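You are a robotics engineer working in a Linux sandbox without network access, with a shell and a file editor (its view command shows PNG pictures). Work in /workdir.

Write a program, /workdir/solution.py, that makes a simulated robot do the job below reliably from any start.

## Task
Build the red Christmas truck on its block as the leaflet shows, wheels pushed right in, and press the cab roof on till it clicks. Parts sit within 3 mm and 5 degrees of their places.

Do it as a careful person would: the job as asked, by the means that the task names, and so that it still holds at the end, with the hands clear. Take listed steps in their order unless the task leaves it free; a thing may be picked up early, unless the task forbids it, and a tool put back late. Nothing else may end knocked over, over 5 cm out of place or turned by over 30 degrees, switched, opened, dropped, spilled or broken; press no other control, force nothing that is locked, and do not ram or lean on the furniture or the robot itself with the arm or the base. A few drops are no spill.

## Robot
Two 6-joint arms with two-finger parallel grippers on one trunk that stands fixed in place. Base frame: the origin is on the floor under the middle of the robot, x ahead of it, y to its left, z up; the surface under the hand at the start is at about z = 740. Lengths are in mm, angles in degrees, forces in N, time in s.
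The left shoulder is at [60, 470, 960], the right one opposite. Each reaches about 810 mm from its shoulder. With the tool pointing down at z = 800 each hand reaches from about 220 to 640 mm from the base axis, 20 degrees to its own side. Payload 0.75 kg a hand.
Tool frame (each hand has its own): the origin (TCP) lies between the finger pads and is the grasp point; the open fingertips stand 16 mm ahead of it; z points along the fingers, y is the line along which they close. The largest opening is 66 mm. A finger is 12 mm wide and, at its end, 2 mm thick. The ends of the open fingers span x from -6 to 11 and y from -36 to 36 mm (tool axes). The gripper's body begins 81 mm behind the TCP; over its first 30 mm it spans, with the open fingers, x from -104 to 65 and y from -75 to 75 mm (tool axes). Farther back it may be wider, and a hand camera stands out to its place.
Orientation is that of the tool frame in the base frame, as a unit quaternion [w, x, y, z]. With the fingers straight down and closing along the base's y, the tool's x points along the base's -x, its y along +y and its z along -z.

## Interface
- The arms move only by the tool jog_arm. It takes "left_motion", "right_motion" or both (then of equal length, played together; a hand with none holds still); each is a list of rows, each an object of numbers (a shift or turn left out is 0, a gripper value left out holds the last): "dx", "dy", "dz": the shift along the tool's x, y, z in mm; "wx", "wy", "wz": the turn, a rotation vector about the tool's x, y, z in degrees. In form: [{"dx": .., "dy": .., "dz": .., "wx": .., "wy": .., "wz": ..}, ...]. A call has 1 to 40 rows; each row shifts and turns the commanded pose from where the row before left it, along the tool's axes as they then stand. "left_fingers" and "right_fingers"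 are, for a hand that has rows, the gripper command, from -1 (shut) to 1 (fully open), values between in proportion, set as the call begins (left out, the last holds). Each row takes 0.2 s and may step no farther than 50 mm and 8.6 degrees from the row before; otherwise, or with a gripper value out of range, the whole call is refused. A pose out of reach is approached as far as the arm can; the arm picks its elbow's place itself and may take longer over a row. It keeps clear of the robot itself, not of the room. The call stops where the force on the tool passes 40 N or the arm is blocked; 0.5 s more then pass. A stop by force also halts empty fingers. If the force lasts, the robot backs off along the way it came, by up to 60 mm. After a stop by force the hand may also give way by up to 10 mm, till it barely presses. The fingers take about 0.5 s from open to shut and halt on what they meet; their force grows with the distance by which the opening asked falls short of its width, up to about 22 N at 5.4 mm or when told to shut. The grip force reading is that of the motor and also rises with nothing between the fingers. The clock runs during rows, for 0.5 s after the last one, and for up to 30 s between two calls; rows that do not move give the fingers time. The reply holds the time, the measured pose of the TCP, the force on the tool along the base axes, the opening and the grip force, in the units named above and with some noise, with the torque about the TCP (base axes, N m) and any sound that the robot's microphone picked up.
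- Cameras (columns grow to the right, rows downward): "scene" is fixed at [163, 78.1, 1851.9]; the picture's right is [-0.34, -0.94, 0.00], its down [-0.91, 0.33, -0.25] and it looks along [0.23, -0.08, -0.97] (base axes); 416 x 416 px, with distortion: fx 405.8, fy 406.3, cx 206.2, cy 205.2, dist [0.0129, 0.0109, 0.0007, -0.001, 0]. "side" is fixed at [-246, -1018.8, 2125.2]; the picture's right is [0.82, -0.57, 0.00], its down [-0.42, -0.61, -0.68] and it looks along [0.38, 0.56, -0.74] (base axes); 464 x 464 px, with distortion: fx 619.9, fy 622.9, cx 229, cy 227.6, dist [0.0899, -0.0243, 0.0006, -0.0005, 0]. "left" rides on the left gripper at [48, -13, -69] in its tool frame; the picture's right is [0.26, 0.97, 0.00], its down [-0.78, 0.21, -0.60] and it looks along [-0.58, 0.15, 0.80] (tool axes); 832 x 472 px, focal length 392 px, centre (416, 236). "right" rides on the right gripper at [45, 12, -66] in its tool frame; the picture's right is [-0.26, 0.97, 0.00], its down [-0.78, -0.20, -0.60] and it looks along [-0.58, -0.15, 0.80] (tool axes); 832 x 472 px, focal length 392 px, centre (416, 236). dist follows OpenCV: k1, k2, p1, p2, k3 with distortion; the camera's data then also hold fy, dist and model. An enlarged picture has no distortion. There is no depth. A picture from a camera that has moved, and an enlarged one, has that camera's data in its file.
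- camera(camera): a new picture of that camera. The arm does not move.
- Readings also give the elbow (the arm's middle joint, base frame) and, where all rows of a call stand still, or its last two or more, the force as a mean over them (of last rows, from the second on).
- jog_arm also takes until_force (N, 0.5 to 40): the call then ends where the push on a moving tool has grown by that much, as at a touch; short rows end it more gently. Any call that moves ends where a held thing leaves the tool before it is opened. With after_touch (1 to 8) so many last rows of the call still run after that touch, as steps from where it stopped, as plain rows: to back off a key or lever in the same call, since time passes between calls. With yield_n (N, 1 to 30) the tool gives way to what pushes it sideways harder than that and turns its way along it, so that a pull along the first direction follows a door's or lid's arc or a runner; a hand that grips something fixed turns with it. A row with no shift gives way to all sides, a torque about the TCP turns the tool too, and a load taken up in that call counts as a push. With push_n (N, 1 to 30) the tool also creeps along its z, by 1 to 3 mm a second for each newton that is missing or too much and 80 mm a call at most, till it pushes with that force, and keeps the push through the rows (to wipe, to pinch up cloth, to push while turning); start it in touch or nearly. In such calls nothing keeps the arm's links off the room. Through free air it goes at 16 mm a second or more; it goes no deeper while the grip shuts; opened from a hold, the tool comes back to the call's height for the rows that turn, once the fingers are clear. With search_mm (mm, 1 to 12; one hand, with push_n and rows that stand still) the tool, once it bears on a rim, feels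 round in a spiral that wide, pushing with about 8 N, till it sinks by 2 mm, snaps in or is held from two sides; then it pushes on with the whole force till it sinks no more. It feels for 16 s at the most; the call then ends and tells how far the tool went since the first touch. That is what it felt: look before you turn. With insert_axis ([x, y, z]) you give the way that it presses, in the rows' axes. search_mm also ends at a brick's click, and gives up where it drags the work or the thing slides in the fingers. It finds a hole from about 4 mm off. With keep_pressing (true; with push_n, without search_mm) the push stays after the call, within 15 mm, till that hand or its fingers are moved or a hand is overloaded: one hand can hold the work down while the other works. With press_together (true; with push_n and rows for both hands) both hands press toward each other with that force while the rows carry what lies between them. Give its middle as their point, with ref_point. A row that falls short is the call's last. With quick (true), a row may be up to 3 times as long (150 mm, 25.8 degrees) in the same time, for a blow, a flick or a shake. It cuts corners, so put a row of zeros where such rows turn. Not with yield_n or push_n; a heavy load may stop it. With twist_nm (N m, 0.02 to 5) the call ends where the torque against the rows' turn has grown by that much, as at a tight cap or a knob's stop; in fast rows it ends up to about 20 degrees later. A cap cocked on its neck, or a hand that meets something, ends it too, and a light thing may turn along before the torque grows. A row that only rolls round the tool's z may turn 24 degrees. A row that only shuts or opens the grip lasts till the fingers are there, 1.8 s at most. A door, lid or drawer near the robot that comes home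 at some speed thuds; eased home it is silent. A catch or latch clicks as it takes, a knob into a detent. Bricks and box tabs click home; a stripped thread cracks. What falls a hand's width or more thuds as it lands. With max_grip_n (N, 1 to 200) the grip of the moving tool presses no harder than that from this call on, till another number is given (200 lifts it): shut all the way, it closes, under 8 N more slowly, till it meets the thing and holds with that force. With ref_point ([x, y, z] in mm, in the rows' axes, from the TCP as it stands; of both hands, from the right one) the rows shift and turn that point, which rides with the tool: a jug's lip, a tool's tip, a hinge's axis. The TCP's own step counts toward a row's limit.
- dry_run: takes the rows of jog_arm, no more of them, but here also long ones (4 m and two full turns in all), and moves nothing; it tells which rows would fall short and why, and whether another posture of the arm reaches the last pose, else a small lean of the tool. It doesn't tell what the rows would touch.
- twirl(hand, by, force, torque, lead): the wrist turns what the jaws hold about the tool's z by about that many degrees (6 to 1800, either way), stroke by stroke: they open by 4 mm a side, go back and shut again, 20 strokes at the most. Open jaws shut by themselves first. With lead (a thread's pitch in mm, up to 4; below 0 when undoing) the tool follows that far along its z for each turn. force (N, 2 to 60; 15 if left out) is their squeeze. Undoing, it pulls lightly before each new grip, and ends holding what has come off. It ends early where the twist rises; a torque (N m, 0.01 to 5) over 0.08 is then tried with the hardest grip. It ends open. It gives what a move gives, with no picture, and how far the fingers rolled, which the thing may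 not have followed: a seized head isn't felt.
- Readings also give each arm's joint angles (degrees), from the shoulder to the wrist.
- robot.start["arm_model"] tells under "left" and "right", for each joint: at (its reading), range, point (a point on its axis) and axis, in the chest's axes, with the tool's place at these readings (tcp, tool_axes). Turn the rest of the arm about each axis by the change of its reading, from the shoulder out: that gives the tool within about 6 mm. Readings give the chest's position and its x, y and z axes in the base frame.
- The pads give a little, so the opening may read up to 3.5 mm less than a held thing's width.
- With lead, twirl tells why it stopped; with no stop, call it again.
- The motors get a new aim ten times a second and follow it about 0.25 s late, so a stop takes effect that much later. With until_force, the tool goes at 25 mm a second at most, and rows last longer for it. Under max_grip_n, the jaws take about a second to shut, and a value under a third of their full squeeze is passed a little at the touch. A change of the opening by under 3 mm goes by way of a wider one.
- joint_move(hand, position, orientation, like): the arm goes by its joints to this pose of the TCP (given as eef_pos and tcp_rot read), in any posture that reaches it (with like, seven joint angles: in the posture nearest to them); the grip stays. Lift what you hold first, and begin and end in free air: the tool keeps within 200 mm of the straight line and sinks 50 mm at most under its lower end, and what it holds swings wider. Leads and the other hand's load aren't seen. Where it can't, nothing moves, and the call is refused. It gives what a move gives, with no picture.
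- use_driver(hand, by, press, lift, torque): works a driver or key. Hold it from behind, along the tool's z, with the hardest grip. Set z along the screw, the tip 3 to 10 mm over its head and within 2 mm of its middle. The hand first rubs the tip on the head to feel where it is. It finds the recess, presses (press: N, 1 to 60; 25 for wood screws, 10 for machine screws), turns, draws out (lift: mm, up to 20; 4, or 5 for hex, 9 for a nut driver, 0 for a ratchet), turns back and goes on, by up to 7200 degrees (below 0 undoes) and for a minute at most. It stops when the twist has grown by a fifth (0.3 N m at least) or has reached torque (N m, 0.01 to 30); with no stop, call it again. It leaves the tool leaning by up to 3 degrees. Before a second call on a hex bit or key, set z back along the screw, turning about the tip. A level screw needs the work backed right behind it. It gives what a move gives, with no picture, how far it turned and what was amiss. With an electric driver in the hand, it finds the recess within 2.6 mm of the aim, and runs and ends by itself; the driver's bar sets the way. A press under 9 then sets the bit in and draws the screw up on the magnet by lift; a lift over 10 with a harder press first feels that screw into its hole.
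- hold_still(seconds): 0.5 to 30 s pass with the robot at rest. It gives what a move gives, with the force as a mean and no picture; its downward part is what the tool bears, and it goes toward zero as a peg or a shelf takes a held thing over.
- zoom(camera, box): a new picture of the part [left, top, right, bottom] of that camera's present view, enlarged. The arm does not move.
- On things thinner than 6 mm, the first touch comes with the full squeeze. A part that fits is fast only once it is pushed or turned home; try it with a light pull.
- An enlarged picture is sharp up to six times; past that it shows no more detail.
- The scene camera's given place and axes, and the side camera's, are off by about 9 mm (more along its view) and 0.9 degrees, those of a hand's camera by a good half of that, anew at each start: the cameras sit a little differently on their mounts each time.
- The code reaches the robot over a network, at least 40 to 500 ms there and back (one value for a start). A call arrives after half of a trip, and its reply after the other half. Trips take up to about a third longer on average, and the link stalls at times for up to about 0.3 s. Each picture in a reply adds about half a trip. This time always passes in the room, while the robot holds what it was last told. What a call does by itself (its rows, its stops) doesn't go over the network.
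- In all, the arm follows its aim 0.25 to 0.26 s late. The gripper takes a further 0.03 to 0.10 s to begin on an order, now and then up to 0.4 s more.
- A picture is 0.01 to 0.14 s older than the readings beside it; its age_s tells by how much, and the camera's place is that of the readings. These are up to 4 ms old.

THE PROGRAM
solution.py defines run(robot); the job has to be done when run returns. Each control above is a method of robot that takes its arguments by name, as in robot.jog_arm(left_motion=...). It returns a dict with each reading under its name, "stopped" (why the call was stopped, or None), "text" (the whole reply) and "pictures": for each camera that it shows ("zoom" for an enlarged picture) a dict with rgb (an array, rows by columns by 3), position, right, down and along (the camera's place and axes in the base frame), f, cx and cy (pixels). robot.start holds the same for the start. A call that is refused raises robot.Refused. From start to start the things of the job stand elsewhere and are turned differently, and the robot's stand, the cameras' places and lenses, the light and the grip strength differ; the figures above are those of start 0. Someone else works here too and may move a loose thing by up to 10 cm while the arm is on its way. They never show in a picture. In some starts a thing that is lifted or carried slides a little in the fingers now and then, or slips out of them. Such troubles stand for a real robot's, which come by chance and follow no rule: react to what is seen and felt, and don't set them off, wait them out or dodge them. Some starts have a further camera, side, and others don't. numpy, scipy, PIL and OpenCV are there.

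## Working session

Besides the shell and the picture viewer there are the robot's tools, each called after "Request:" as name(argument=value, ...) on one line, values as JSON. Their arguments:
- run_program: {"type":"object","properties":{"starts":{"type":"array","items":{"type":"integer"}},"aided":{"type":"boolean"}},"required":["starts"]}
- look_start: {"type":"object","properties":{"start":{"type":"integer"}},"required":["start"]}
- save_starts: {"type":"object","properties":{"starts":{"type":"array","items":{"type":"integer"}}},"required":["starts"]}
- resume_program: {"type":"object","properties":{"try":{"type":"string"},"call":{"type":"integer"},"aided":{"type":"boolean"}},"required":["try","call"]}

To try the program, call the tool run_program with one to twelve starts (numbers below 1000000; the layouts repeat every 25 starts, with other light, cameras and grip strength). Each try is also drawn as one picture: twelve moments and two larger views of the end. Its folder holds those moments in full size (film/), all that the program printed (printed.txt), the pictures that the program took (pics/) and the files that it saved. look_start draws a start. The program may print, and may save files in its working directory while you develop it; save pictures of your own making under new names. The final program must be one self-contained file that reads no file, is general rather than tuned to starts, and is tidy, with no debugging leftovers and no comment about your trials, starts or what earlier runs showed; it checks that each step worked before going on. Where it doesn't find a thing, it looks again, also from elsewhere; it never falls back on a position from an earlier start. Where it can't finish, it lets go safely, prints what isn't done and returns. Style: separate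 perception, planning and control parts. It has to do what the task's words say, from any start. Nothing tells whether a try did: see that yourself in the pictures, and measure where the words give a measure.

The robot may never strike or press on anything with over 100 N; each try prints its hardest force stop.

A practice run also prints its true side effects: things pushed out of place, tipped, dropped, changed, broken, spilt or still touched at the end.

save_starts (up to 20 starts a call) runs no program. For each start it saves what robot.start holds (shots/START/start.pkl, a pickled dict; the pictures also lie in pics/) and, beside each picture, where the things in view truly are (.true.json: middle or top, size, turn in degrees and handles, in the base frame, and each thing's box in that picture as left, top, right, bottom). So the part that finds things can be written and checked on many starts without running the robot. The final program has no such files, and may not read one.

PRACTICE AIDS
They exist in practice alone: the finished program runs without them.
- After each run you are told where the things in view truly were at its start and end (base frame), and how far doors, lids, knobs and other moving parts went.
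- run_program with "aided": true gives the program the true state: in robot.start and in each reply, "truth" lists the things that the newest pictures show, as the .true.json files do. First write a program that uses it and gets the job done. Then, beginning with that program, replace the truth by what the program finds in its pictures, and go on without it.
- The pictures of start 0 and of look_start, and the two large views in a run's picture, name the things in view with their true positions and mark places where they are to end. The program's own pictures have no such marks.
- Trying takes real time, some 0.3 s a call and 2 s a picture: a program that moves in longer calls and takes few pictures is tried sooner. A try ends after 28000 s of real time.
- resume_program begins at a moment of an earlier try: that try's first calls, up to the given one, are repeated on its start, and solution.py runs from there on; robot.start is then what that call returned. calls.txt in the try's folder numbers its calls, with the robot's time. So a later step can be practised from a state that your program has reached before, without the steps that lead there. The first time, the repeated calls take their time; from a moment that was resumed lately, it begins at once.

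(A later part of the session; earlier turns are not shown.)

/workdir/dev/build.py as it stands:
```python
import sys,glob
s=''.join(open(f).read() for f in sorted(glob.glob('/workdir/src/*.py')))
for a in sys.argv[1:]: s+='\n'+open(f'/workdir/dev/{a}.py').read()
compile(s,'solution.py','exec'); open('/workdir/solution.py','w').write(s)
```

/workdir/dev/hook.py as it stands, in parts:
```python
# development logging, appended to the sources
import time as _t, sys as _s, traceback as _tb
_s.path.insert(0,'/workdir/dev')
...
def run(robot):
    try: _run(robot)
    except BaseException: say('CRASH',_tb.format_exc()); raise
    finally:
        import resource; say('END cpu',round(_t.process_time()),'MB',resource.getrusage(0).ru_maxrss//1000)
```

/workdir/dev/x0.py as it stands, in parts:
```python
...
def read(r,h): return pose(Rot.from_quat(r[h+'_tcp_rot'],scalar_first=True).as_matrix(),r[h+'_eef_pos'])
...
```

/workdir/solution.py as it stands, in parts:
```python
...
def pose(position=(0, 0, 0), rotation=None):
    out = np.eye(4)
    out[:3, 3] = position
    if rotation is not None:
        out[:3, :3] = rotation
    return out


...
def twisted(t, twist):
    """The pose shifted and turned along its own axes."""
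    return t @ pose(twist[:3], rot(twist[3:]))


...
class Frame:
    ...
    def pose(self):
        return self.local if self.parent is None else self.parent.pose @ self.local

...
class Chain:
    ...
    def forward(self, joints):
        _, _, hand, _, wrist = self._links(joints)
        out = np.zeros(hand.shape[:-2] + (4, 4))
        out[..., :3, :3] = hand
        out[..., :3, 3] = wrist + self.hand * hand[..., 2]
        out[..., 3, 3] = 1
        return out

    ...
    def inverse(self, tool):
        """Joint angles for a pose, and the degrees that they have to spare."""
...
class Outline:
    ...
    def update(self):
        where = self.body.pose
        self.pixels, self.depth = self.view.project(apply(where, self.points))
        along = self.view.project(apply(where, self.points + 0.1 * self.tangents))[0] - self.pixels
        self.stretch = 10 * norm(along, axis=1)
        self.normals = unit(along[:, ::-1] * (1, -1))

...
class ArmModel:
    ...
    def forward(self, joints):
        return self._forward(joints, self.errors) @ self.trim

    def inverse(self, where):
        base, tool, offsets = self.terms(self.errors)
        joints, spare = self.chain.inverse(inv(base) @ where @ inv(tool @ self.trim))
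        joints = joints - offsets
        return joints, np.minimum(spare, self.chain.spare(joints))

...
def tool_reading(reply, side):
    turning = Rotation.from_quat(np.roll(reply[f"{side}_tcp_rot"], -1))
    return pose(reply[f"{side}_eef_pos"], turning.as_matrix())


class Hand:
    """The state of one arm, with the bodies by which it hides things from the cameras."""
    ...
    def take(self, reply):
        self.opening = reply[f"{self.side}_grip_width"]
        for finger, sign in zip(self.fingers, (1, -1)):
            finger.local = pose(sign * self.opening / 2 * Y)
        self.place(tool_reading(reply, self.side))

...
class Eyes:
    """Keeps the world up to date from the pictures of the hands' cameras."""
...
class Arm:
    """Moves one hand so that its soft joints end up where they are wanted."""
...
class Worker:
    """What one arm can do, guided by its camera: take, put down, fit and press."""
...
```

```bash
cd /workdir && cat src/60_control.py src/65_skills.py src/70_job.py; cat dev/plan.py dev/lib.py dev/show.py
```

```text
# ======================================================================================
# Control
# ======================================================================================

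class Mishap(Exception):
    """A step went wrong; the message tells how."""


def sag_and_friction(chain, joints):
    """By how much each joint's command must lead it to bear the arm, and how much more to move it."""
    waist, shoulder, elbow = joints[:3] * RAD
    outward = chain.forward(joints)[:2, 2] @ (np.cos(waist), np.sin(waist))
    on_elbow = 3.38 * np.sin(shoulder + elbow) + 0.75 * outward
    on_shoulder = 5.85 * np.sin(shoulder) + on_elbow
    return (np.array([0, -0.166 * on_shoulder, -0.14 * on_elbow, 0, -0.05 - 0.35 * outward, 0]),
            np.array([0.12, 0.2 + 0.092 * abs(on_shoulder), 0.44, 0.12, 0.13, 0.12]))


class Arm:
    """Moves one hand so that its soft joints end up where they are wanted."""

    ROW = ("dx", "dy", "dz", "wx", "wy", "wz")
    GIVE = 1 / np.array([43, 265, 227, 78, 37, 10.4]) / RAD

    def __init__(self, robot, world, hand):
        self.robot, self.world, self.hand = robot, world, hand
        self.reply = robot.start
        self.aim, self.aim_is_known = None, False
        self.extra_lead = np.zeros((2, 6))
        self.wanted = hand.joints
        self.heard_click = False

    def _lead(self, joints, sense):
        sag, friction = sag_and_friction(self.hand.chain, joints)
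        falling, rising = self.extra_lead
        return sag + sense * friction + (rising + falling) / 2 + sense * (rising - falling) / 2

    def _take(self, reply):
        self.reply = reply
        for hand in self.world.hands:
            hand.take(reply)
        self.heard_click |= bool(re.search(r"heard:.*(snap|click)", reply["text"]))
        if reply["stopped"]:
            self.aim_is_known, self.wanted = False, self.hand.joints
            raise Mishap(f"the {self.hand.side} arm was stopped: {reply['stopped']}")

    def _anchor(self):
        """Rows are relative, so the robot's commanded pose is first set to a known one."""
        hand = self.hand
        self.aim = hand.chain.forward(hand.joints + self._lead(hand.joints, 0))
        quaternion = np.roll(Rotation.from_matrix(self.aim[:3, :3]).as_quat(), 1)
        try:
            reply = self.robot.joint_move(hand=hand.side, position=self.aim[:3, 3].tolist(),
                                          orientation=quaternion.tolist(),
                                          like=list(self.reply[f"{hand.side}_joint angles"]))
            self.aim_is_known = not reply["stopped"]
        except self.robot.Refused:
            pass

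    def _rows(self, commands):
        for target in self.hand.chain.forward(np.array(commands)):
            distance, turning = gap(self.aim, target)
            for left in range(int(max(distance / 46, turning / 8.3)) + 1, 0, -1):
                twist = twist_between(self.aim, target) / left
                twist = np.r_[twist[:3].round(1), twist[3:].round(2)]
                self.aim = twisted(self.aim, twist)
                yield dict(zip(self.ROW, twist.tolist()))

    def _jog(self, rows, opening=None, **options):
        side = self.hand.side
        if opening is not None:
            options[f"{side}_fingers"] = float(np.clip(2 * opening / WIDEST - 1, -1, 1))
        for first in range(0, len(rows), 40):
            self._take(self.robot.jog_arm(**{f"{side}_motion": rows[first:first + 40]}, **options))

    def follow(self, postures, opening=None, free=True, start=None, extra=0):
        """Runs through these joint readings, one to a row. A free move refines the leads."""
        if not self.aim_is_known:
            self._anchor()
        start = self.hand.joints if start is None else start
        steps = np.diff(np.vstack([start, postures]), axis=0)
        senses = np.clip(steps / 0.02, -1, 1)
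        commands = [joints + self._lead(joints, sense) + extra for joints, sense in zip(postures, senses)]
        self.wanted = postures[-1]
        commands += [commands[-1], self.wanted + self._lead(self.wanted, 0.4 * senses[-1]) + extra]
        self._jog(list(self._rows(commands)), opening)
        if free and self.miss() > 7:
            self.aim_is_known = False
        elif free:
            miss = np.clip(self.wanted - self.hand.joints, -0.5, 0.5)
            share = (0.4 + 0.2 * np.outer((-1, 1), senses[-1])) * np.abs(senses[-1])
            self.extra_lead = np.clip(self.extra_lead + share * miss, -0.8, 0.8)

    def miss(self):
        return gap(self.hand.model.forward(self.wanted), self.hand.tool.pose)[0]

    def travel(self, route, opening=None):
        """Follows a planned route at a brisk pace that eases off at both ends."""
        fine = np.vstack([np.linspace(a, b, int(np.abs(b - a).max()) + 2)
                          for a, b in zip(route, route[1:])])
        tools = self.hand.chain.forward(fine)
        twists = twist_between(tools[:-1], tools[1:])
        run = np.r_[0, np.cumsum(np.maximum(norm(twists[:, :3], axis=1) / 34, norm(twists[:, 3:], axis=1) / 7))]
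        pace = np.ones(int(run[-1]) + 3)
        pace[[0, -1]] = 0.4
        marks = np.cumsum(pace) * run[-1] / pace.sum()
        self.follow(np.stack([np.interp(marks, run, column) for column in fine.T], 1), opening)

    def postures(self, tools):
        joints, spare = self.hand.model.inverse(np.asarray(tools))
        if np.min(spare) < -1:
            raise Mishap(f"the {self.hand.side} arm can't reach")
        return joints

    def line(self, goal, step=10, opening=None, free=True):
        """Moves the tool straight to a pose."""
        here = self.hand.tool.pose
        distance, turning = gap(here, goal)
        count = int(max(distance / step, turning / (0.5 * step))) + 1
        self.follow(self.postures([blend(here, goal, (k + 1) / count) for k in range(count)]), opening, free)

    def land(self, goal, way, points):
        """Takes short run-ups along `way` until these points of the tool are in line with their goals."""
        joints, back = self.postures([goal, pose(-3 * way) @ goal])
        least = (0.15, 0.15, 0.15, 0.3, 0.3, 0.5)
        run_up = np.where(joints > back, 1, -1) * np.maximum(np.abs(joints - back), least)
        self.wanted = joints
        for within in (0.4, 0.5, 0.6, 0.7):
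            miss = apply(self.hand.tool.pose, points) - apply(goal, points)
            if norm(np.cross(miss, way), axis=1).max() < within:
                break
            self.follow([joints - run_up, joints - 1.2 * run_up, joints - run_up / 2, joints])

    def creep(self, goal):
        """Goes on to a pose in short stages. Tells whether it got there without being held up."""
        start = self.hand.model.forward(self.wanted)
        way = unit(goal[:3, 3] - start[:3, 3])
        stages = int(gap(start, goal)[0] / 8.5) + 1
        for shares in np.linspace(0, 1, 4 * stages + 1)[1:].reshape(stages, 4):
            self.follow(self.postures([blend(start, goal, share) for share in shares]),
                        free=False, start=self.wanted)
            if (self.hand.model.forward(self.wanted) - self.hand.tool.pose)[:3, 3] @ way > 3.5:
                return False
        return True

    def push(self, force, point):
        """Leans on what a point of the tool touches, through the give of the joints, and eases off."""
        joints = self.hand.joints
        force = force @ self.hand.tool.pose[:3, :3]
        jacobian = self.hand.chain.jacobian(joints)
        torques = (force @ jacobian[:3] / RAD + np.cross(point, force) @ jacobian[3:]) / 1000
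        lead = self.GIVE * torques
        self.follow([joints + share * lead for share in (0.4, 0.8, 1)], free=False)
        self.relax()

    def relax(self):
        self.follow([self.hand.joints], free=False)

    def set_fingers(self, opening, rows=2, **options):
        self._jog([{"dx": 0.0}] * rows, opening, **options)

    def grip(self):
        self.set_fingers(0, max_grip_n=8)
        self.set_fingers(0, 1, max_grip_n=200)


class Worker:
    """What one arm can do, guided by its camera: take, put down, fit and press."""

    HOVER = 3.0
    TRIALS = ((0, 0), (0, 0), (1.2, 0), (-1.2, 0), (0, 1.2), (0, -1.2))
    TIP = PAD + 3 * Z

    def __init__(self, robot, world, eyes, hand):
        self.world, self.eyes, self.hand = world, eyes, hand
        self.arm, self.planner = Arm(robot, world, hand), Planner(hand)
        self.partner, self.is_parked = None, False

    def relief(self, *but):
        return Relief([body for body in self.world.things if body not in (*but, self.hand.held)])

    def _travel(self, goal, opening=None):
        relief = self.relief()
        for _ in range(2):
            widest = max(self.hand.opening, opening or 0)
            self.arm.travel(self.planner.route(relief, self.arm.postures(goal), widest), opening)
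            if self.arm.miss() < 7:
                return
        raise Mishap(f"the {self.hand.side} arm fell short of its goal")

    def go(self, goal, opening=None):
        self.partner.park()
        self.is_parked = False
        self._travel(goal, opening)

    def park(self):
        """Waits beside the bench, out of the way and out of the scene camera's view."""
        if not self.is_parked:
            sign = self.hand.sign
            self._travel(pose(self.hand.model.shoulder + (270, 150 * sign, 40), rot(29 * sign * Z) @ rot(180 * Y)))
            self.is_parked = True

    def view(self, target, wish, subject):
        """Looks at a point from about this direction. Tells whether the subject showed."""
        camera = self.hand.camera.local
        sight = camera[:3, :3] @ unit((0, -0.2, 1))
        goal = self.planner.pointing(self.relief(), camera[:3, 3] + 215 * sight, target, sight, wish, WIDEST)
        if goal is None:
            raise Mishap("there is no place to look from")
        self.go(goal, WIDEST)
        return self.eyes.look(self.hand, subject)

    def watch(self, shift=0.4, lean=1.0):
        """Measures how the held part sits in the fingers."""
        part = self.hand.held
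        part.loosen_in_grip(shift, lean)
        if self.hand.opening < 2 or not self.eyes.look(self.hand, part):
            raise Mishap(f"the {part.name} isn't seen in the fingers")

    def pick(self, part, carry):
        hand, arm = self.hand, self.arm
        grip, opening = carry.pick_grip, min(carry.width + PICK_PLAY, WIDEST)
        planned = part.pose @ grip
        way = self.planner.way_out(self.relief(part), planned, opening, part)
        self.go(pose(STAND_OFF * way) @ planned, opening)
        for distance, step in ((18, 10), (0, 6)):
            part.loosen(0.7, 0.5, 0.5, 0.7)
            if not self.eyes.look(hand, part):
                self.world.forget(part)
                raise Mishap(f"the {part.name} is no longer where it was")
            moved, turned = gap(planned, part.pose @ grip)
            if moved > 6 or turned > 7:
                raise Mishap(f"the {part.name} lies otherwise than it seemed")
            arm.line(pose(distance * way) @ part.pose @ grip, step, free=distance > 0)
        part.failed_grips.append(grip)
        part.loosen(2, 1, 3, 4)
        if 1.2 < arm.miss() < 4:
            arm.line(part.pose @ grip, free=False)
        if arm.miss() > 4:
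            raise Mishap(f"the fingers met something on the way to the {part.name}")
        arm.grip()
        if not max(2, carry.width - 6) < hand.opening < carry.width + 6:
            raise Mishap(f"the fingers missed the {part.name}")
        if part.seat:
            self.world.jostle_truck()
        rise = 30 * Z if not part.seat else -part.seat.way * (part.seat.depth + 6)
        self.world.unseat(part)
        part.attach(hand.tool)
        hand.held = part
        arm.line(pose(rise) @ hand.tool.pose, 6)
        self.watch(1.5, 6)
        part.failed_grips.pop()

    def let_go(self, part, play=RELEASE_PLAY):
        hand = self.hand
        opening = min(hand.opening + play, WIDEST)
        hand.held = None
        self.arm.set_fingers(opening)
        way = self.planner.way_out(self.relief(part), hand.tool.pose, opening, part)
        self.arm.line(pose(STAND_OFF * way) @ hand.tool.pose, 8)

    def put_down(self, wish=None):
        """Sets the held part down on the board, in the wished pose if the grip allows it."""
        part, relief = self.hand.held, self.relief()
        goal = None if wish is None else self.planner.best_goal(relief, [(wish, 0)])
        if goal is None:
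            goal = self.planner.best_goal(relief, rest_poses(part.kind, relief))
        if goal is None:
            raise Mishap(f"there is no way to put the {part.name} down")
        self.go(pose(20 * Z) @ goal @ inv(part.local))
        self.watch()
        self.arm.line(pose(5 * Z) @ goal @ inv(part.local), 6)
        self.arm.creep(pose(-0.7 * Z) @ goal @ inv(part.local))
        part.attach(None)
        self.let_go(part, PICK_PLAY)
        part.loosen(1.5, 1, 2, 2)
        if not self.eyes.look(self.hand, part):
            self.world.forget(part)

    def fit(self, seat):
        """Brings the held part over its seat, lines it up by sight and slides it in."""
        hand, arm, world, part = self.hand, self.arm, self.world, self.hand.held
        relief = self.relief()
        entry = self.planner.best_goal(relief, entries(seat))
        if entry is None:
            raise Mishap(f"the {part.name} is held so that it won't go in")
        inside = seat.depth - seat.misfit(entry)[0]
        entry = inv(seat.pose) @ entry
        across = [X, np.cross(seat.way, X)]

        def tool_at(depth, aside=(0, 0)):
            shift = (depth - inside) * seat.way + np.dot(aside, across)
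            return pose(shift) @ seat.pose @ entry @ inv(part.local)

        over = pose(self.planner.way_in(relief, tool_at(-self.HOVER)))
        self.go(over @ tool_at(-self.HOVER))
        arm.heard_click = False
        for aside in self.TRIALS:
            self.watch()
            arm.line(over @ tool_at(-self.HOVER, aside))
            if arm.creep(tool_at(-self.HOVER, aside)):
                self.watch(0.2, 0.5)
                arm.land(tool_at(-self.HOVER, aside), seat.way, apply(part.local, part.kind.guides))
                arm.creep(tool_at(1.5 + (seat.depth if part.kind in PRESS_FORCES else inside), aside))
            world.jostle_truck()
            self.watch(0.8, 2)
            proud, beside, _ = seat.misfit(part.pose)
            if proud < seat.depth - 3 and beside < 4:
                break
            arm.line(pose(-seat.way * np.clip(seat.depth + 5 - proud, 5, None)) @ hand.tool.pose, 5)
        else:
            raise Mishap(f"the {part.name} won't go into its place")
        if part.kind in PRESS_FORCES:
            arm.push(PRESS_FORCES[part.kind] * seat.way, part.local[:3, 3])
        else:
            arm.relax()
        world.seat_part(seat, part)
        self.let_go(part)
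        world.jostle_truck()
        seat.expect_sliding()

    def press(self, seat):
        """Presses a part home with the tips of the shut fingers."""
        hand, arm, part = self.hand, self.arm, seat.part
        button = apply(part.pose, part.kind.button)
        start = self.planner.pointing(self.relief(), self.TIP, button - 7 * seat.way, Z, unit(seat.way - 1.3 * Z), 0)
        if start is None:
            raise Mishap(f"there is no room to press the {seat.name}")
        self.go(pose(15 * Z - 5 * seat.way) @ start, 0)
        self.eyes.look(hand)
        arm.line(start, 6)
        arm.creep(pose((9 + seat.misfit(part.pose)[0]) * seat.way) @ start)
        arm.push(PRESS_FORCES.get(part.kind, 5) * seat.way, self.TIP)
        arm.line(start, 4)
        self.world.jostle_truck()
        seat.expect_sliding()

    def draw_board(self, distance):
        """Draws the board nearer by the fence in front of the truck."""
        hand, arm = self.hand, self.arm
        tools = np.array([tool for tool, _, _ in pinches([FRONT_FENCE], Y, 40, leans=range(-50, -9, 5))])
        best = self.planner.best_of(self.relief(self.world.board), tools, 40, play=PICK_PLAY)
        if best is None:
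            raise Mishap("there is no room to take hold of the board")
        self.go(tools[best] @ pose(-35 * Z), 40 + PICK_PLAY)
        self.eyes.look(hand)
        arm.line(tools[best], 6, free=False)
        arm.grip()
        before = hand.tool.pose
        goal, lead = pose(-distance * X) @ before, 0
        try:
            while abs(hand.opening - 40) < 3 and norm(lead) < 150:
                left = (goal - hand.tool.pose)[:3, 3]
                if left[0] > -2:
                    break
                lead = lead + left * min(1, 14 / norm(left))
                arm.follow(np.linspace(arm.wanted, arm.postures(pose(lead) @ before), 5)[1:], free=False, start=arm.wanted)
            arm.relax()
        finally:
            motion = pose((hand.tool.pose - before)[:3, 3] * (1, 1, 0))
            self.world.shift_board(motion)
        arm.set_fingers(40 + PICK_PLAY)
        arm.line(hand.tool.pose @ pose(-35 * Z), 8)

    def recover(self):
        """After a mishap: puts down what is still held, or else opens and backs away."""
        hand, part = self.hand, self.hand.held
        if self.is_parked:
            return
        self.world.jostle_truck()
        if part and hand.opening > 2:
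            try:
                self.watch(1.5, 6)
                return self.put_down()
            except Mishap as mishap:
                print(f"Then {mishap}.")
        if hand.held:
            self.world.forget(hand.held)
            hand.held = None
        self.arm.set_fingers(min(hand.opening + PICK_PLAY, WIDEST))


# ======================================================================================
# The job
# ======================================================================================

class Job:
    """Fills the seats in the order of the leaflet, and checks each by sight before going on."""

    STEPS_PER_SEAT = 14
    FARTHEST_TAIL, BOARD_PULL = 560, 41

    def __init__(self, robot):
        self.robot = robot
        self.world = World(robot.start)
        self.eyes = Eyes(robot, self.world)
        self.surveyor = Surveyor(robot, self.world)
        self.workers = left, right = [Worker(robot, self.world, self.eyes, hand) for hand in self.world.hands]
        left.partner, right.partner = right, left
        self.board_drawn = False

    def get_ready(self):
        self.surveyor.find_board()
        for hand in self.world.hands:
            self.eyes.find_mount(hand, self.robot.start["pictures"][hand.side])
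            self.eyes.look(hand)
        self.survey()

    def survey(self):
        for worker in self.workers:
            worker.park()
        self.surveyor.survey()

    def worker_for(self, seat):
        """The arm at work, unless the other one is much nearer to this seat."""
        return min(self.workers, key=lambda worker: 120 * worker.is_parked + norm(
            worker.hand.model.shoulder - seat.pose[:3, 3] * (1, 5 if seat.kind is WHEEL else 1, 1)))

    def sight(self, seat, subject):
        """Looks at a seat, from a second side if need be. Tells whether the subject showed."""
        worker = self.worker_for(seat)
        target = apply(seat.pose, seat.kind.shape.middle)
        inward = unit(-target * (1, 6 if seat.kind is WHEEL else 2, 0))
        return any(worker.view(target, unit(slant * inward - Z), subject) for slant in (0.5, 0.1))

    def check(self, seat):
        """Judges a seated part; presses it if it stands proud, and disowns it if it sits wrong."""
        part, worker = seat.part, self.worker_for(seat)
        seen = not worker.is_parked and self.eyes.look(worker.hand, part)
        if not (seen and max(part.doubt, self.world.chassis.doubt) < 0.6) and not self.sight(seat, part):
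            self.world.forget(part)
            raise Mishap(f"the {seat.name} isn't seen in its place")
        proud, beside, turned = seat.misfit(part.pose)
        is_tight = part.kind in PRESS_FORCES
        is_home = proud < (0.9 if is_tight else 1.3) + 0.3 * seat.presses
        if part.kind is ROOF and seat.presses < 2:
            is_home = any(worker.arm.heard_click for worker in self.workers) and proud < 2
        if is_home and beside < 2.2 and turned < 3.5:
            seat.is_done = True
        elif (part.kind.button and seat.presses < 3 and proud < seat.depth - 1.5 and beside < 4 and turned < 12):
            seat.presses += 1
            worker.press(seat)
        else:
            self.world.unseat(part)
            raise Mishap(f"the {seat.name} doesn't sit right")

    def move_something(self, seat):
        """Makes the next carry towards filling a seat."""
        world = self.world
        if world.needs_survey:
            self.survey()
        if seat.kind is BED_SIDE and not self.board_drawn:
            self.bring_tail_within_reach()
        step = next_carry([worker.planner for worker in self.workers], world, seat)
        if step is None:
            world.needs_survey = True
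            raise Mishap(f"no {seat.kind.name} can be brought to its place")
        part, carry, is_last = step
        worker = self.workers[world.hands.index(carry.hand)]
        if is_last and (world.chassis.doubt > 0.6 or len(carry.hand.model.sightings) < 2):
            worker.view(seat.pose[:3, 3] * (1, 0, 1), -Z, world.chassis)
        worker.pick(part, carry)
        if is_last:
            worker.fit(seat)
        else:
            worker.put_down(carry.goal)

    def bring_tail_within_reach(self):
        worker = min(self.workers, key=lambda worker: norm(worker.hand.model.shoulder))
        if self.world.chassis.shape.high[0] - worker.hand.model.shoulder[0] > self.FARTHEST_TAIL + 10:
            self.board_drawn = True
            worker.draw_board(self.BOARD_PULL)
            for worker in (worker, worker.partner):
                worker.view(90 * worker.hand.sign * Y, -Z, self.world.chassis)
            self.survey()

    def fill(self, seat):
        for _ in range(self.STEPS_PER_SEAT):
            try:
                if seat.part:
                    self.check(seat)
                else:
                    self.move_something(seat)
            except Mishap as mishap:
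                print(f"At the {seat.name}: {mishap}.")
                self.recover()
            if seat.is_done:
                return True
        return False

    def recover(self):
        for worker in self.workers:
            try:
                worker.recover()
            except Mishap as mishap:
                print(f"Then {mishap}.")

    def build(self):
        self.get_ready()
        seats = self.world.seats
        all(self.fill(seat) for seat in seats)
        for worker in self.workers:
            worker.park()
        missing = [seat.name for seat in seats if not seat.is_done]
        print(f"Not done: {', '.join(missing)}." if missing else "The truck is built.")


def run(robot):
    Job(robot).build()
exec(open('/workdir/dev/lib.py').read())
NAMES={'truck wheel':WHEEL,'bed side':BED_SIDE,'stake rail':RAIL,'little fir tree':TREE,'truck hood':HOOD,'truck cab':CAB,'radiator grille':GRILLE,'tailgate':TAILGATE,'cab roof':ROOF}
def truth_of(s):
    T={}
    for f in glob.glob(f'/workdir/shots/{s%25}/pics/*.true.json'):
        for t in json.load(open(f))['things']: T[t['name'],tuple(t['centre'])]=t
    return list(T.values())
def fill(W,truth):
    c=[t for t in truth if t['name']=='radiator grille'][0]['centre']; K=np.array([c[0]+25,c[1]-245,749])
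    for h in W.hands: h.model.base=pose(-K); h.place(h.chain.forward(h.joints))
    for t in truth:
        if t['name'] in NAMES and t['tilt']==0:
            k=NAMES[t['name']]; T=pose(np.array(t['centre'])-K,rot((0,0,t['yaw'])))@pose(-k.shape.middle)
            T[2,3]+=t['foot_top_z'][0]-749-apply(T,k.shape.corners)[:,2].min(); W.parts.append(Part(k,T))
    return K
def describe(c,seat=None):
    T=c.goal@c.place_grip; q,sp=c.hand.model.inverse(T)
    return f"{c.hand.side[0]} w{c.width:.0f} tilt{angle(T[:3,2],-Z):.0f} gaze{angle(T[:3,:3]@c.hand.camera.local[:3,2],-Z):.0f} skew{min(angle(np.abs(c.place_grip[:3,1]),a) for a in (X,Y)):.0f} spare{sp:.0f} at{apply(c.place_grip,PAD).round()}"+(f" short{gap(c.goal,seat.pose)[0]:.0f}/{gap(c.goal,seat.pose)[1]:.0f}" if seat else '')
if __name__=='__main__':
  for s in map(int,sys.argv[1:]):
    S=pickle.load(open(f'/workdir/shots/{s}/start.pkl','rb')); W=World(S); K=fill(W,truth_of(s)); PL=[Planner(h) for h in W.hands]; print('==',s,K)
    for seat in W.seats:
        t0=time.time(); c=[p for p in W.parts if p.kind is seat.kind and p.seat is None]
        if not c: p=Part(seat.kind,seat.pose); p.seat=seat; W.parts.append(p); continue
        p=min(c,key=lambda p:norm(p.middle-seat.pose[:3,3]*(1,4,1)))
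        cost,cs=plan_carries(PL,Relief([b for b in W.things if b is not p]),p,seat)
        if cost>10: print(f'{seat.name:18} {cost:5.1f} {time.time()-t0:.1f}s',' | '.join(describe(c,seat if c is cs[-1] else None) for c in cs or []))
        p.pose=seat.pose; p.seat=seat
import sys,glob,pickle,time,json
sys.path.insert(0,'/workdir/dev')
for _f in sorted(glob.glob('/workdir/src/*.py')): exec(compile(open(_f).read(),_f,'exec'))
from sheet import sheet
np.set_printoptions(precision=2,suppress=True,linewidth=170)
def overlay(view,outlines,k=2,crop=None,size=None):
    im=cv2.resize((255*(view.rgb/255)**.8).astype('uint8'),None,fx=k,fy=k,interpolation=cv2.INTER_CUBIC); P=[]
    for o in outlines:
        if o.view is not view: continue
        w=o.residuals(1.0)[1] if hasattr(o,'found') else np.ones(len(o))
        for p,a in zip(o.pixels,w):
            c=((p+.5)*k-.5)
            cv2.circle(im,tuple(int(round(v*16)) for v in c),int(16*(1 if size is None else 1.2)),(0,255,0) if a>.4 else (0,120,255),-1,cv2.LINE_AA,4)
        if crop is o.body: P.append(o.pixels*k)
    if crop is not None:
        P=np.vstack(P) if P else view.project(apply(crop.pose,crop.shape.corners))[0]*k
        c=(P.min(0)+P.max(0))/2; w=(P.max(0)-P.min(0)).max()/2+12*k; s=size/2/w
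        im=cv2.warpAffine(im,np.array([[s,0,size/2-c[0]*s],[0,s,size/2-c[1]*s]]),(size,size),flags=cv2.INTER_LINEAR)
    return im
def plot(series,w=400,h=280,line=False):
    im=np.full((h,w,3),255,'uint8'); A=np.vstack([np.c_[x,y] for x,y in series]); lo,hi=A.min(0),A.max(0)+1e-9
    f=lambda P:np.c_[40+(P[:,0]-lo[0])/(hi[0]-lo[0])*(w-50),h-20-(P[:,1]-lo[1])/(hi[1]-lo[1])*(h-30)].astype(int)
    for k in (0,1):
        st=10**np.floor(np.log10((hi[k]-lo[k])/2)); st*=[1,2,5][int(np.searchsorted([8,14],(hi[k]-lo[k])/st))]
        for v in np.arange(np.ceil(lo[k]/st)*st,hi[k],st):
            p=f(np.array([[v,v]]))[0]; cv2.line(im,*(((p[0],0),(p[0],h-18)) if k==0 else ((38,p[1]),(w,p[1]))),(220,220,220))
            cv2.putText(im,'%g'%round(v,4),(p[0]-8,h-5) if k==0 else (0,p[1]+4),0,.38,(0,0,0))
    for (x,y),c in zip(series,[(255,0,0),(0,150,0),(0,0,255),(200,0,200),(0,170,170),(0,0,0)]*9):
        P=f(np.c_[x,y])
        for p in P: cv2.circle(im,tuple(p),2,c,-1)
        if line: cv2.polylines(im,[P],False,c)
    return im
import sys,glob,os
sys.path.insert(0,'/workdir/dev')
from sheet import sheet
from PIL import Image
if os.path.exists('/tmp/a.png'): os.remove('/tmp/a.png')
d=sys.argv[1]; sc=float(sys.argv[2]); ims=[Image.open(glob.glob(f'/workdir/runs/{d}/L{int(n):03}_*')[0]) for n in sys.argv[3:]]
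sheet(ims,'/tmp/a.png',2 if sc>.55 else 3,sc)
```

```bash
cd /workdir && sed -i 's/^import time as _t, sys as _s, traceback as _tb/import time as _t, sys as _s, traceback as _tb, glob, json/' dev/hook.py && python dev/build.py hook truthsurvey && cat > dev/fake.py <<'E'
# smoke test: ideal robot, no vision
import sys,os,pickle
S=int(sys.argv[1]); os.makedirs(f'/tmp/fake_start{S}',exist_ok=True); os.chdir(f'/tmp/fake_start{S}')
exec(compile(open('/workdir/solution.py').read(),'/workdir/solution.py','exec'))
class R:
    class Refused(Exception): pass
    def __init__(s):
        s.start=pickle.load(open(f'/workdir/shots/{S}/start.pkl','rb')); s.r=dict(s.start); s.r.update(text='',stopped=None,time=0); s.H={k:Hand(k,s.start) for k in('left','right')}; s.cmd={}
    def put(s,k):
        c=s.H[k].chain; q=c.inverse(s.cmd[k])[0]; T=c.forward(q-sag_and_friction(c,q)[0])
        s.r[k+'_eef_pos']=T[:3,3]; s.r[k+'_tcp_rot']=np.roll(Rotation.from_matrix(T[:3,:3]).as_quat(),1); s.r['time']+=.9; return dict(s.r)
    def joint_move(s,hand,position,orientation,like):
        s.cmd[hand]=pose(position,Rotation.from_quat(np.roll(orientation,-1)).as_matrix()); return s.put(hand)
    def jog_arm(s,**a):
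        k='left' if 'left_motion' in a else 'right'
        for r in a[k+'_motion']: s.cmd[k]=twisted(s.cmd[k],np.array([r.get(n,0) for n in Arm.ROW])); s.r['time']+=.2
        if k+'_fingers' in a: s.r[k+'_grip_width']=max((a[k+'_fingers']+1)*33,G['w'] if 'max_grip_n' in a else 0)
        return s.put(k)
G={'w':40}
_sf=sag_and_friction
def sag_and_friction(c,q): a,b=_sf(c,q); return 0*a,0*b
def look(s,h,sub=None):
    for b in (sub,s.world.chassis):
        if b: b.spread=np.eye(6)*.01
    return True
Eyes.look=look
_p=Worker.pick
def pick(s,p,c): G['w']=c.width; _p(s,p,c); G['w']=40
Worker.pick=pick
run(R()); print(os.popen('grep -c . log.txt; grep -E "==|MISHAP|PRESS|END" log.txt | cut -c1-130').read())
E
time python dev/fake.py 8 2>&1 | tail -40
```

```text
At the front left wheel: no wheel can be brought to its place.
At the front left wheel: no wheel can be brought to its place.
At the front left wheel: no wheel can be brought to its place.
At the front left wheel: no wheel can be brought to its place.
At the front left wheel: no wheel can be brought to its place.
At the front left wheel: no wheel can be brought to its place.
At the front left wheel: no wheel can be brought to its place.
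At the front left wheel: no wheel can be brought to its place.
At the front left wheel: no wheel can be brought to its place.
At the front left wheel: no wheel can be brought to its place.
Not done: front left wheel, rear left wheel, front right wheel, rear right wheel, cab, hood, roof, grille, left bed side, right bed side, tailgate, rear tree, front tree, left stake rail, right stake rail.
45
  12.0 == front left wheel 0.1s wheel [-64. 91. 23.] cost 5 l w46 tilt25 gaze16 skew15 spare23 at[-1. -7. -3.] short2/0
  65.0 MISHAP the front left wheel doesn't sit right
  66.3 == front left wheel 0.8s None
  66.3 MISHAP no wheel can be brought to its place
  74.1 == front left wheel 0.8s None
  74.1 MISHAP no wheel can be brought to its place
  74.1 == front left wheel 0.8s None
  74.1 MISHAP no wheel can be brought to its place
  74.1 == front left wheel 0.8s None
  74.1 MISHAP no wheel can be brought to its place
  74.1 == front left wheel 0.8s None
  74.1 MISHAP no wheel can be brought to its place
  74.1 == front left wheel 0.8s None
  74.1 MISHAP no wheel can be brought to its place
  74.1 == front left wheel 0.8s None
  74.1 MISHAP no wheel can be brought to its place
  74.1 == front left wheel 0.8s None
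  74.1 MISHAP no wheel can be brought to its place
  74.1 == front left wheel 0.8s None
  74.1 MISHAP no wheel can be brought to its place
  74.1 == front left wheel 0.8s None
  74.1 MISHAP no wheel can be brought to its place
  74.1 == front left wheel 0.7s None
  74.1 MISHAP no wheel can be brought to its place
  74.1 == front left wheel 0.8s None
  74.1 MISHAP no wheel can be brought to its place
  74.1 END cpu 11 MB 155

real	0m11.459s
user	0m11.002s
sys	0m0.412s
```

```bash
cd /workdir && python - <<'E'
s=open('dev/fake.py').read()
s=s.replace("    return True\nEyes.look","    if getattr(sub,'seat',None): sub.pose=sub.seat.pose\n    return True\nArm.push=lambda *a:0\nEyes.look").replace("cut -c1-130","cut -c1-130 | uniq -f1 | head -24")
open('dev/fake.py','w').write(s)
E
time python dev/fake.py 8 2>&1 | uniq | tail -40
```

```text
The truck is built.
135
  12.0 == front left wheel 0.1s wheel [-64. 91. 23.] cost 5 l w46 tilt25 gaze16 skew15 spare23 at[-1. -7. -3.] short2/0
  61.6 == rear left wheel 0.7s wheel [-135. 124. 23.] cost 19 l w46 tilt36 gaze26 skew30 spare4 at[-1. -7. -2.] short4/0
  99.1 == front right wheel 0.1s wheel [ -38. -104. 23.] cost 3 r w46 tilt20 gaze18 skew0 spare30 at[ 0. -7. -3.] short2/0
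 155.4 == rear right wheel 0.1s wheel [-160. -130. 23.] cost 7 r w46 tilt25 gaze16 skew15 spare12 at[ 1. -7. -3.] short2/0
 205.3 == cab 0.1s cab [ -11. -281. 40.] cost 1 r w56 tilt15 gaze22 skew0 spare16 at[ 0. 0. 55.] short0/0
 239.9 == hood 0.1s hood [-136. 280. 19.] cost 5 l w50 tilt30 gaze10 skew0 spare12 at[-28. 0. 19.] short0/0
 302.2 == roof 0.1s roof [-135. -240. 7.] cost 3 r w57 tilt15 gaze22 skew0 spare17 at[0. 0. 8.] short0/0
 354.6 PRESS roof
 375.4 == grille 0.2s grille [-25. 245. 24.] cost 11 l w46 tilt50 gaze17 skew0 spare15 at[ 0. 0. 38.] short7/0
 481.0 == left bed side 5.3s bed side [ 53. 142. 17.] cost 26 l w14 tilt10 gaze27 skew0 spare35 at[-38. 0. 26.]
 510.3 == left bed side 1.0s bed side [-108. 238. 16.] cost 25 l w14 tilt28 gaze23 skew5 spare6 at[ 0. 0. 30.] short7/8
 558.5 == right bed side 0.1s bed side [ 133. -132. 17.] cost 8 r w14 tilt16 gaze24 skew5 spare16 at[ 0. 0. 30.] short0/0
 604.6 == tailgate 1.1s tailgate [ 45. 260. 24.] cost 25 l w6 tilt0 gaze36 skew0 spare41 at[ 0. -20. 39.]
 638.8 == tailgate 0.1s tailgate [-108. 238. 21.] cost 21 r w6 tilt50 gaze16 skew5 spare5 at[ 0. 0. 39.] short7/0
 701.3 == rear tree 0.1s tree [-66. 162. 50.] cost 4 r w25 tilt40 gaze10 skew30 spare21 at[ 2. 3. 70.] short0/0
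 755.3 == front tree 0.1s tree [ 79. -263. 50.] cost 4 r w25 tilt20 gaze18 skew0 spare15 at[ 2. -0. 69.] short0/0
 795.1 == left stake rail 0.2s stake rail [100. 195. 26.] cost 11 l w6 tilt40 gaze13 skew5 spare9 at[ 0. 0. 24.] short4/0
 842.4 == right stake rail 0.1s stake rail [ 242. -321. 13.] cost 14 r w6 tilt21 gaze57 skew5 spare18 at[-26. 0. 24.] short0/0
 898.2 END cpu 20 MB 171

real	0m19.706s
user	0m19.180s
sys	0m0.467s
```

Request:
run_program(starts=[1,10], aided=true)

```text
start 1: the program crashed; ended at 1280 s after 763 calls; force stops 1, the hardest at 40 N; side effects: none; picture: runs/019_start1/film.png
truly, at the start (base frame, mm): truck wheel middle [312.0, 100.0, 771.0], turned 89.0 degrees; truck wheel middle [427.0, 83.0, 771.0], turned 114.0 degrees; bed side middle [546.0, 68.0, 766.0], turned -58.0 degrees; stake rail middle [525.0, 145.0, 775.0], turned 0.0 degrees; little fir tree middle [642.0, 243.0, 790.0], turned 95.0 degrees; truck wheel middle [290.0, -174.0, 771.0], turned 0.0 degrees; truck wheel middle [397.0, -195.0, 771.0], turned 116.0 degrees; bed side middle [500.0, -180.0, 766.0], turned 0.0 degrees; stake rail middle [597.0, -372.0, 762.0], turned 167.0 degrees; little fir tree middle [469.0, -296.0, 799.0], turned -169.0 degrees; truck hood middle [294.0, 203.0, 768.0], turned -164.0 degrees; truck cab middle [380.0, -290.0, 789.0], turned 0.0 degrees; radiator grille middle [400.0, 195.0, 773.0], turned 0.0 degrees; tailgate middle [470.0, 210.0, 773.0], turned 0.0 degrees; cab roof middle [290.0, -335.0, 756.0], turned -91.0 degrees; truck chassis middle [422.0, -50.0, 781.0], turned 0.0 degrees
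truly, at the end (base frame, mm): truck wheel middle [343.0, -13.0, 775.0], turned 180.0 degrees; truck wheel middle [497.0, -10.0, 775.0], turned -178.0 degrees; bed side middle [497.0, -6.0, 802.0], turned -179.0 degrees; stake rail middle [525.0, 145.0, 775.0], turned 0.0 degrees; little fir tree middle [642.0, 243.0, 790.0], turned 95.0 degrees; truck wheel middle [499.0, -87.0, 775.0], turned 2.0 degrees; truck wheel middle [345.0, -91.0, 775.0], turned 2.0 degrees; bed side middle [499.0, -92.0, 802.0], turned 1.0 degrees; stake rail middle [597.0, -372.0, 762.0], turned 167.0 degrees; little fir tree middle [469.0, -296.0, 799.0], turned -169.0 degrees; truck hood middle [344.0, -53.0, 804.0], turned -179.0 degrees; truck cab middle [409.0, -51.0, 825.0], turned 1.0 degrees; radiator grille middle [304.0, -53.0, 797.0], turned 2.0 degrees; tailgate middle [548.0, -47.0, 797.0], turned 1.0 degrees; cab roof middle [409.0, -51.0, 864.0], turned -179.0 degrees; red napkin middle [376.0, 425.0, 756.0], its own corners [[355.0, 524.0, 741.0], [283.0, 417.0, 745.0], [344.0, 330.0, 769.0], [477.0, 463.0, 741.0]], 35% lying open
At the hood: the hood won't go into its place.
At the hood: the hood won't go into its place.
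At the left bed side: the left arm was stopped: stopped in row 4 (left hand): the force on the tool passed its limit at 40 N (the readings are from after the stop); the commanded pose is now the measured one.
At the left bed side: the left arm can't reach.
At the tailgate: the left arm can't reach.
At the tailgate: the tailgate isn't seen in the fingers.
Then the tailgate isn't seen in the fingers.
Traceback (most recent call last):
  File "solution.py", line 2220, in run
    try: _run(robot)
         ~~~~^^^^^^^
  File "solution.py", line 2169, in run
    Job(robot).build()
    ~~~~~~~~~~~~~~~~^^
  File "solution.py", line 2161, in build
    all(self.fill(seat) for seat in seats)
    ~~~^^^^^^^^^^^^^^^^^^^^^^^^^^^^^^^^^^^
  File "solution.py", line 2161, in <genexpr>
    all(self.fill(seat) for seat in seats)
        ~~~~~~~~~^^^^^^
  File "solution.py", line 2143, in fill
    self.move_something(seat)
    ~~~~~~~~~~~~~~~~~~~^^^^^^
  File "solution.py", line 2114, in move_something
    step = next_carry([worker.planner for worker in self.workers], world, seat)
  File "solution.py", line 2217, in next_carry
    t0=_t.process_time(); r=_nc(pl,w,seat); say('==',seat.name,f'{_t.process_time()-t0:.1f}s',r and f'{r[0].name} {r[0].middle.round()} cost {r[1].cost:.0f} {describe(r[1],seat if r[2] else None)}'); return r
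                            ~~~^^^^^^^^^^^
  File "solution.py", line 1644, in next_carry
    cost, wanted = min(options, key=lambda option: option[0])[:2]
                   ~~~^^^^^^^^^^^^^^^^^^^^^^^^^^^^^^^^^^^^^^^
ValueError: min() iterable argument is empty

start 10: the program ran to its end; ended at 886 s after 458 calls; force stops 0; side effects: none; picture: runs/019_start10/film.png
truly, at the start (base frame, mm): truck wheel middle [340.0, 74.0, 771.0], turned 180.0 degrees; truck wheel middle [471.0, 67.0, 771.0], turned -104.0 degrees; bed side middle [606.0, 53.0, 766.0], turned 168.0 degrees; stake rail middle [609.0, 111.0, 771.0], turned -174.0 degrees; little fir tree middle [662.0, 248.0, 790.0], turned 150.0 degrees; truck wheel middle [340.0, -174.0, 771.0], turned 0.0 degrees; truck wheel middle [420.0, -174.0, 771.0], turned 0.0 degrees; bed side middle [536.0, -164.0, 766.0], turned -27.0 degrees; stake rail middle [372.0, -371.0, 762.0], turned -177.0 degrees; little fir tree middle [636.0, -197.0, 799.0], turned -81.0 degrees; truck hood middle [361.0, 236.0, 768.0], turned 139.0 degrees; truck cab middle [448.0, -271.0, 789.0], turned 88.0 degrees; radiator grille middle [450.0, 195.0, 773.0], turned 0.0 degrees; tailgate middle [520.0, 210.0, 773.0], turned 0.0 degrees; cab roof middle [320.0, -271.0, 756.0], turned -12.0 degrees; truck chassis middle [472.0, -50.0, 781.0], turned 0.0 degrees
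truly, at the end (base frame, mm): truck wheel middle [392.0, -15.0, 775.0], turned -179.0 degrees; truck wheel middle [545.0, -8.0, 775.0], turned -177.0 degrees; bed side middle [606.0, 53.0, 766.0], turned 168.0 degrees; stake rail middle [609.0, 111.0, 771.0], turned -174.0 degrees; little fir tree middle [662.0, 248.0, 790.0], turned 150.0 degrees; truck wheel middle [549.0, -85.0, 775.0], turned 3.0 degrees; truck wheel middle [395.0, -92.0, 775.0], turned 1.0 degrees; bed side middle [538.0, -305.0, 766.0], turned 30.0 degrees; stake rail middle [372.0, -371.0, 762.0], turned -177.0 degrees; little fir tree middle [636.0, -197.0, 799.0], turned -81.0 degrees; truck hood middle [394.0, -53.0, 804.0], turned 2.0 degrees; truck cab middle [458.0, -51.0, 825.0], turned 2.0 degrees; radiator grille middle [353.0, -55.0, 797.0], turned 2.0 degrees; tailgate middle [520.0, 210.0, 773.0], turned 0.0 degrees; cab roof middle [458.0, -51.0, 864.0], turned 2.0 degrees; red napkin middle [426.0, 425.0, 756.0], its own corners [[405.0, 524.0, 741.0], [333.0, 417.0, 745.0], [394.0, 330.0, 769.0], [527.0, 463.0, 741.0]], 35% lying open
At the grille: the grille doesn't sit right.
At the grille: the right arm fell short of its goal.
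At the grille: the fingers met something on the way to the grille.
At the grille: the right arm fell short of its goal.
At the grille: the right arm fell short of its goal.
At the grille: the right arm fell short of its goal.
At the grille: the right arm fell short of its goal.
At the grille: the right arm fell short of its goal.
At the grille: the right arm fell short of its goal.
At the grille: the right arm fell short of its goal.
Not done: grille, left bed side, right bed side, tailgate, rear tree, front tree, left stake rail, right stake rail.
```

```bash
cd /workdir && grep -vE "^ *[0-9.]+ +(L[0-9]+ |land|creep True)" runs/019_start1/log.txt | cut -c1-170 | head -130
```

```text
  12.9 == front left wheel 0.1s wheel [-113. 150. 23.] cost 3 l w46 tilt20 gaze18 skew0 spare28 at[ 0. -7. -3.] short2/0
  34.8  grip 44.6 [ 0.7 -0.2 -0.9]
  37.1  misfit fit front left wheel [4. 0. 0.]
  59.6  misfit fit front left wheel [0.7 0.7 0.6]
  73.8  misfit check front left wheel [0.9 1.1 1.7]
  73.8 == rear left wheel 0.1s wheel [ 3. 134. 23.] cost 7 l w46 tilt25 gaze17 skew15 spare19 at[-1. -7. -3.] short2/0
  86.8  grip 44.6 [ 0. 0.5 -0.1]
  88.9  misfit fit rear left wheel [2. 0. 0.]
 111.0  misfit fit rear left wheel [0.1 0.6 0.6]
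 121.0  misfit check rear left wheel [0.5 0.7 1.6]
 121.0 == front right wheel 0.1s wheel [ -28. -145. 23.] cost 3 r w46 tilt20 gaze17 skew0 spare23 at[ 0. -7. -3.] short2/0
 145.0  grip 44.6 [-0.9 0.5 0.1]
 147.2  misfit fit front right wheel [2. 0. 0.]
 174.4  misfit fit front right wheel [1.3 1.1 1.2]
 188.8  misfit check front right wheel [0.1 1.5 1.1]
 188.8 == rear right wheel 0.1s wheel [-135. -124. 23.] cost 3 r w46 tilt10 gaze27 skew0 spare20 at[ 0. -8. -3.] short2/0
 204.0  grip 44.6 [-0.5 0.2 0.2]
 206.2  misfit fit rear right wheel [4. 0. 0.]
 227.5  misfit fit rear right wheel [0.3 0. 0.3]
 237.7  misfit check rear right wheel [0.1 0.6 1.8]
 237.7 == cab 0.1s cab [ -45. -240. 40.] cost 0 r w56 tilt0 gaze36 skew0 spare25 at[ 0. 0. 55.] short0/0
 249.8  grip 56.0 [ 1.3 0.1 -0.4]
 252.0  misfit fit cab [0. 0. 0.]
 269.7  creep False [ 0.2 0.8 13.3]
 269.7  misfit fit cab [12. 1.4 0.8]
 285.0  creep False [ 0.6 0.4 13.1]
 285.0  misfit fit cab [11.9 1.3 0.3]
 300.1  creep False [ 0.8 1. 13.9]
 300.1  misfit fit cab [12.5 3. 0.3]
 315.1  creep False [ 1. 0. 12.8]
 315.1  misfit fit cab [11.3 0.5 0.3]
 330.2  misfit fit cab [0.4 0.5 0.2]
 339.9  misfit check cab [0.2 0.3 0.2]
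 339.9 == hood 0.1s hood [-131. 253. 19.] cost 2 l w50 tilt10 gaze27 skew0 spare19 at[-28. 0. 19.] short0/0
 360.8  grip 49.7 [ 0.6 -0.5 0.6]
 363.1  misfit fit hood [0. 0. 0.]
 382.8  creep False [ 0.5 -1.4 13.1]
 382.8  misfit fit hood [11.8 3.3 0.7]
 399.7  creep False [ 0.8 0.5 12.3]
 399.7  misfit fit hood [11. 1.2 0.3]
 412.8  creep False [ 1. -2. 13.1]
 412.8  misfit fit hood [11.8 4.2 0.7]
 427.8  creep False [ 0.7 -0.8 13.1]
 427.8  misfit fit hood [11.8 2.6 0.3]
 445.0  creep False [-0.2 -0.6 13. ]
 445.0  misfit fit hood [11.7 3.6 0.4]
 460.1  creep False [ 0.6 -0.1 12. ]
 460.1  misfit fit hood [10.6 0.8 0.3]
 461.9 MISHAP the hood won't go into its place
 473.8 == hood 0.0s hood [-105. 210. 19.] cost 2 l w50 tilt20 gaze18 skew0 spare20 at[-28. 0. 19.] short0/0
 492.4  grip 49.9 [-0.1 0.4 -0.2]
 494.4  misfit fit hood [0. 0. 0.]
 516.0  creep False [ 0.6 0.7 11.9]
 516.0  misfit fit hood [10.6 0.7 0.4]
 531.0  creep False [ 1.4 -0.5 13.3]
 531.0  misfit fit hood [12.2 2.3 0.6]
 548.1  creep False [ 0.3 0.1 13.2]
 548.1  misfit fit hood [11.5 1.9 0.2]
 563.4  creep False [ 1.3 -2.5 13. ]
 563.4  misfit fit hood [12. 4.3 1. ]
 578.4  creep False [ 0.4 -1.2 12.8]
 578.4  misfit fit hood [11.7 4. 0.5]
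 590.0  creep False [ 0.3 -1.9 13.2]
 590.0  misfit fit hood [11.8 2.5 0.7]
 591.9 MISHAP the hood won't go into its place
 603.7 == hood 0.0s hood [-104. 211. 19.] cost 2 l w50 tilt20 gaze18 skew0 spare20 at[-28. 0. 19.] short0/0
 623.0  grip 49.9 [ 0.2 1.1 -0.1]
 625.0  misfit fit hood [0. 0. 0.]
 650.0  creep False [ 0.9 0.2 12.3]
 650.0  misfit fit hood [11. 1.3 0.2]
 668.6  misfit fit hood [0.8 0.8 0.4]
 676.9  misfit check hood [-0.2 0.4 0.2]
 676.9 == roof 0.1s roof [-135. -285. 8.] cost 0 r w57 tilt0 gaze36 skew0 spare27 at[0. 0. 8.] short0/0
 695.8  grip 57.4 [-0.1 0.4 -0.7]
 698.0  misfit fit roof [0. 0. 0.]
 718.4  creep False [-0. 0.2 9.8]
 718.4  misfit fit roof [7.9 0.8 0.2]
 730.0  creep False [ 0.4 0.7 10.5]
 730.0  misfit fit roof [7.8 1. 0.3]
 739.7  creep False [ 0.7 0.5 10. ]
 739.7  misfit fit roof [8.6 2.4 0.3]
 758.5  TEXT ['heard: snap']
 758.5  misfit fit roof [0.9 0.3 0.1]
 770.2  misfit check roof [0.7 0.2 0.8]
 770.2 == grille 0.3s grille [-26. 245. 24.] cost 11 l w46 tilt40 gaze10 skew0 spare21 at[ 0. 0. 38.] short7/0
 792.8  grip 44.8 [-0.4 0.2 -0.4]
 795.1  misfit fit grille [7. 0. 0.]
 815.0  creep False [ 0.6 -1.8 6.8]
 815.0  misfit fit grille [12.5 3.2 0.8]
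 834.3  creep False [ 0.5 -0.6 6.4]
 834.3  misfit fit grille [12.3 1.4 0.6]
 853.2  creep False [ 0.8 -1.2 6.8]
 853.2  misfit fit grille [12.7 3.3 0.5]
 866.6  misfit fit grille [6.7 0.6 0.6]
 878.5  misfit check grille [1.2 0.2 1.8]
 878.5 == left bed side 0.6s bed side [122. 118. 17.] cost 7 l w14 tilt25 gaze14 skew0 spare21 at[ 0. 0. 30.]
 895.2  grip 13.1 [ 1.8 -1.1 -0.8]
 917.5 == left bed side 0.1s bed side [-106. 214. 17.] cost 6 l w14 tilt21 gaze20 skew5 spare12 at[ 0. 0. 30.] short0/0
 932.5  grip 13.3 [0.8 0.4 0.4]
 934.7  misfit fit left bed side [0. 0. 0.]
 946.7  creep False [ 3.8 -0.9 9.5]
 946.7  misfit fit left bed side [25.3 2.7 1.2]
 950.8  TEXT ['stopped in row 4 (left hand): the force on the tool passed its limit at 40 N (the readings are from after the stop); the commanded pose is now the measured
 950.8 MISHAP the left arm was stopped: stopped in row 4 (left hand): the force on the tool passed its limit at 40 N (the readings are from after the stop); the commanded
 969.7 == left bed side 0.1s bed side [-107. 215. 17.] cost 6 l w14 tilt21 gaze20 skew5 spare11 at[ 0. 0. 30.] short0/0
 984.7  grip 13.3 [-0.2 0.5 0.1]
 986.9  misfit fit left bed side [0. 0. 0.]
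1013.3  creep False [ 0.7 0.8 12.3]
1013.3  misfit fit left bed side [11.3 0.8 0.8]
1015.5  OFF 10.484985904831724 [-52.8 73.2 19.9 13.1 70.6 125. ] [-52.7 72.4 19.7 13.1 70.8 125.3] [-3.1, 4.4, -0.7]
1018.2  OFF 9.919557939072225 [-52.4 76.7 11.4 13. 75.9 127.2] [-52.4 76.2 10.7 13.3 77.1 127.5] [-12.3, 16.2, 1.5]
1020.9  creep False [ 4. -0.3 14.8]
1020.9  misfit fit left bed side [30.1 3.7 0.6]
1023.1 MISHAP the left arm can't reach
1041.7 == left bed side 0.1s bed side [-106. 213. 17.] cost 6 l w14 tilt21 gaze20 skew5 spare11 at[ 0. 0. 30.] short0/0
1051.3  grip 13.3 [ 0.3 -0.1 -0.8]
1053.6  misfit fit left bed side [0. 0. 0.]
1063.5  OFF 12.37973328877512 [-52.1 74.3 16. 12. 72.8 127.3] [-52.1 73.4 15.6 11.7 73.2 127.6] [-11.4, 14.4, 0.2]
1069.6  creep False [ 4.8 -2.6 18.9]
1069.6  misfit fit left bed side [34.1 7.3 1.3]
1077.3  creep False [ 1.3 -1.6 8.5]
1077.3  misfit fit left bed side [23.6 4.7 1.4]
1081.2  OFF 11.248847381733396 [-52.1 76.8 11.2 12.4 75.7 127.9] [-52.1 75.9 10.8 12.3 76.2 127.9] [-15.7, 21.4, 3.4]
1094.0  misfit fit left bed side [0. 0.7 0.5]
1102.0  misfit check left bed side [-0.3 0.1 0.3]
1102.0 == right bed side 0.1s bed side [ 75. -130. 16.] cost 0 r w14 tilt10 gaze27 skew0 spare21 at[ 0. 0. 30.] short0/0
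1126.0  grip 13.1 [-0.5 -0.5 -0.8]
1128.0  misfit fit right bed side [0. 0. 0.]
1147.0  creep False [ 1.5 2. 12.9]
1147.0  misfit fit right bed side [11.4 3.3 0.6]
```

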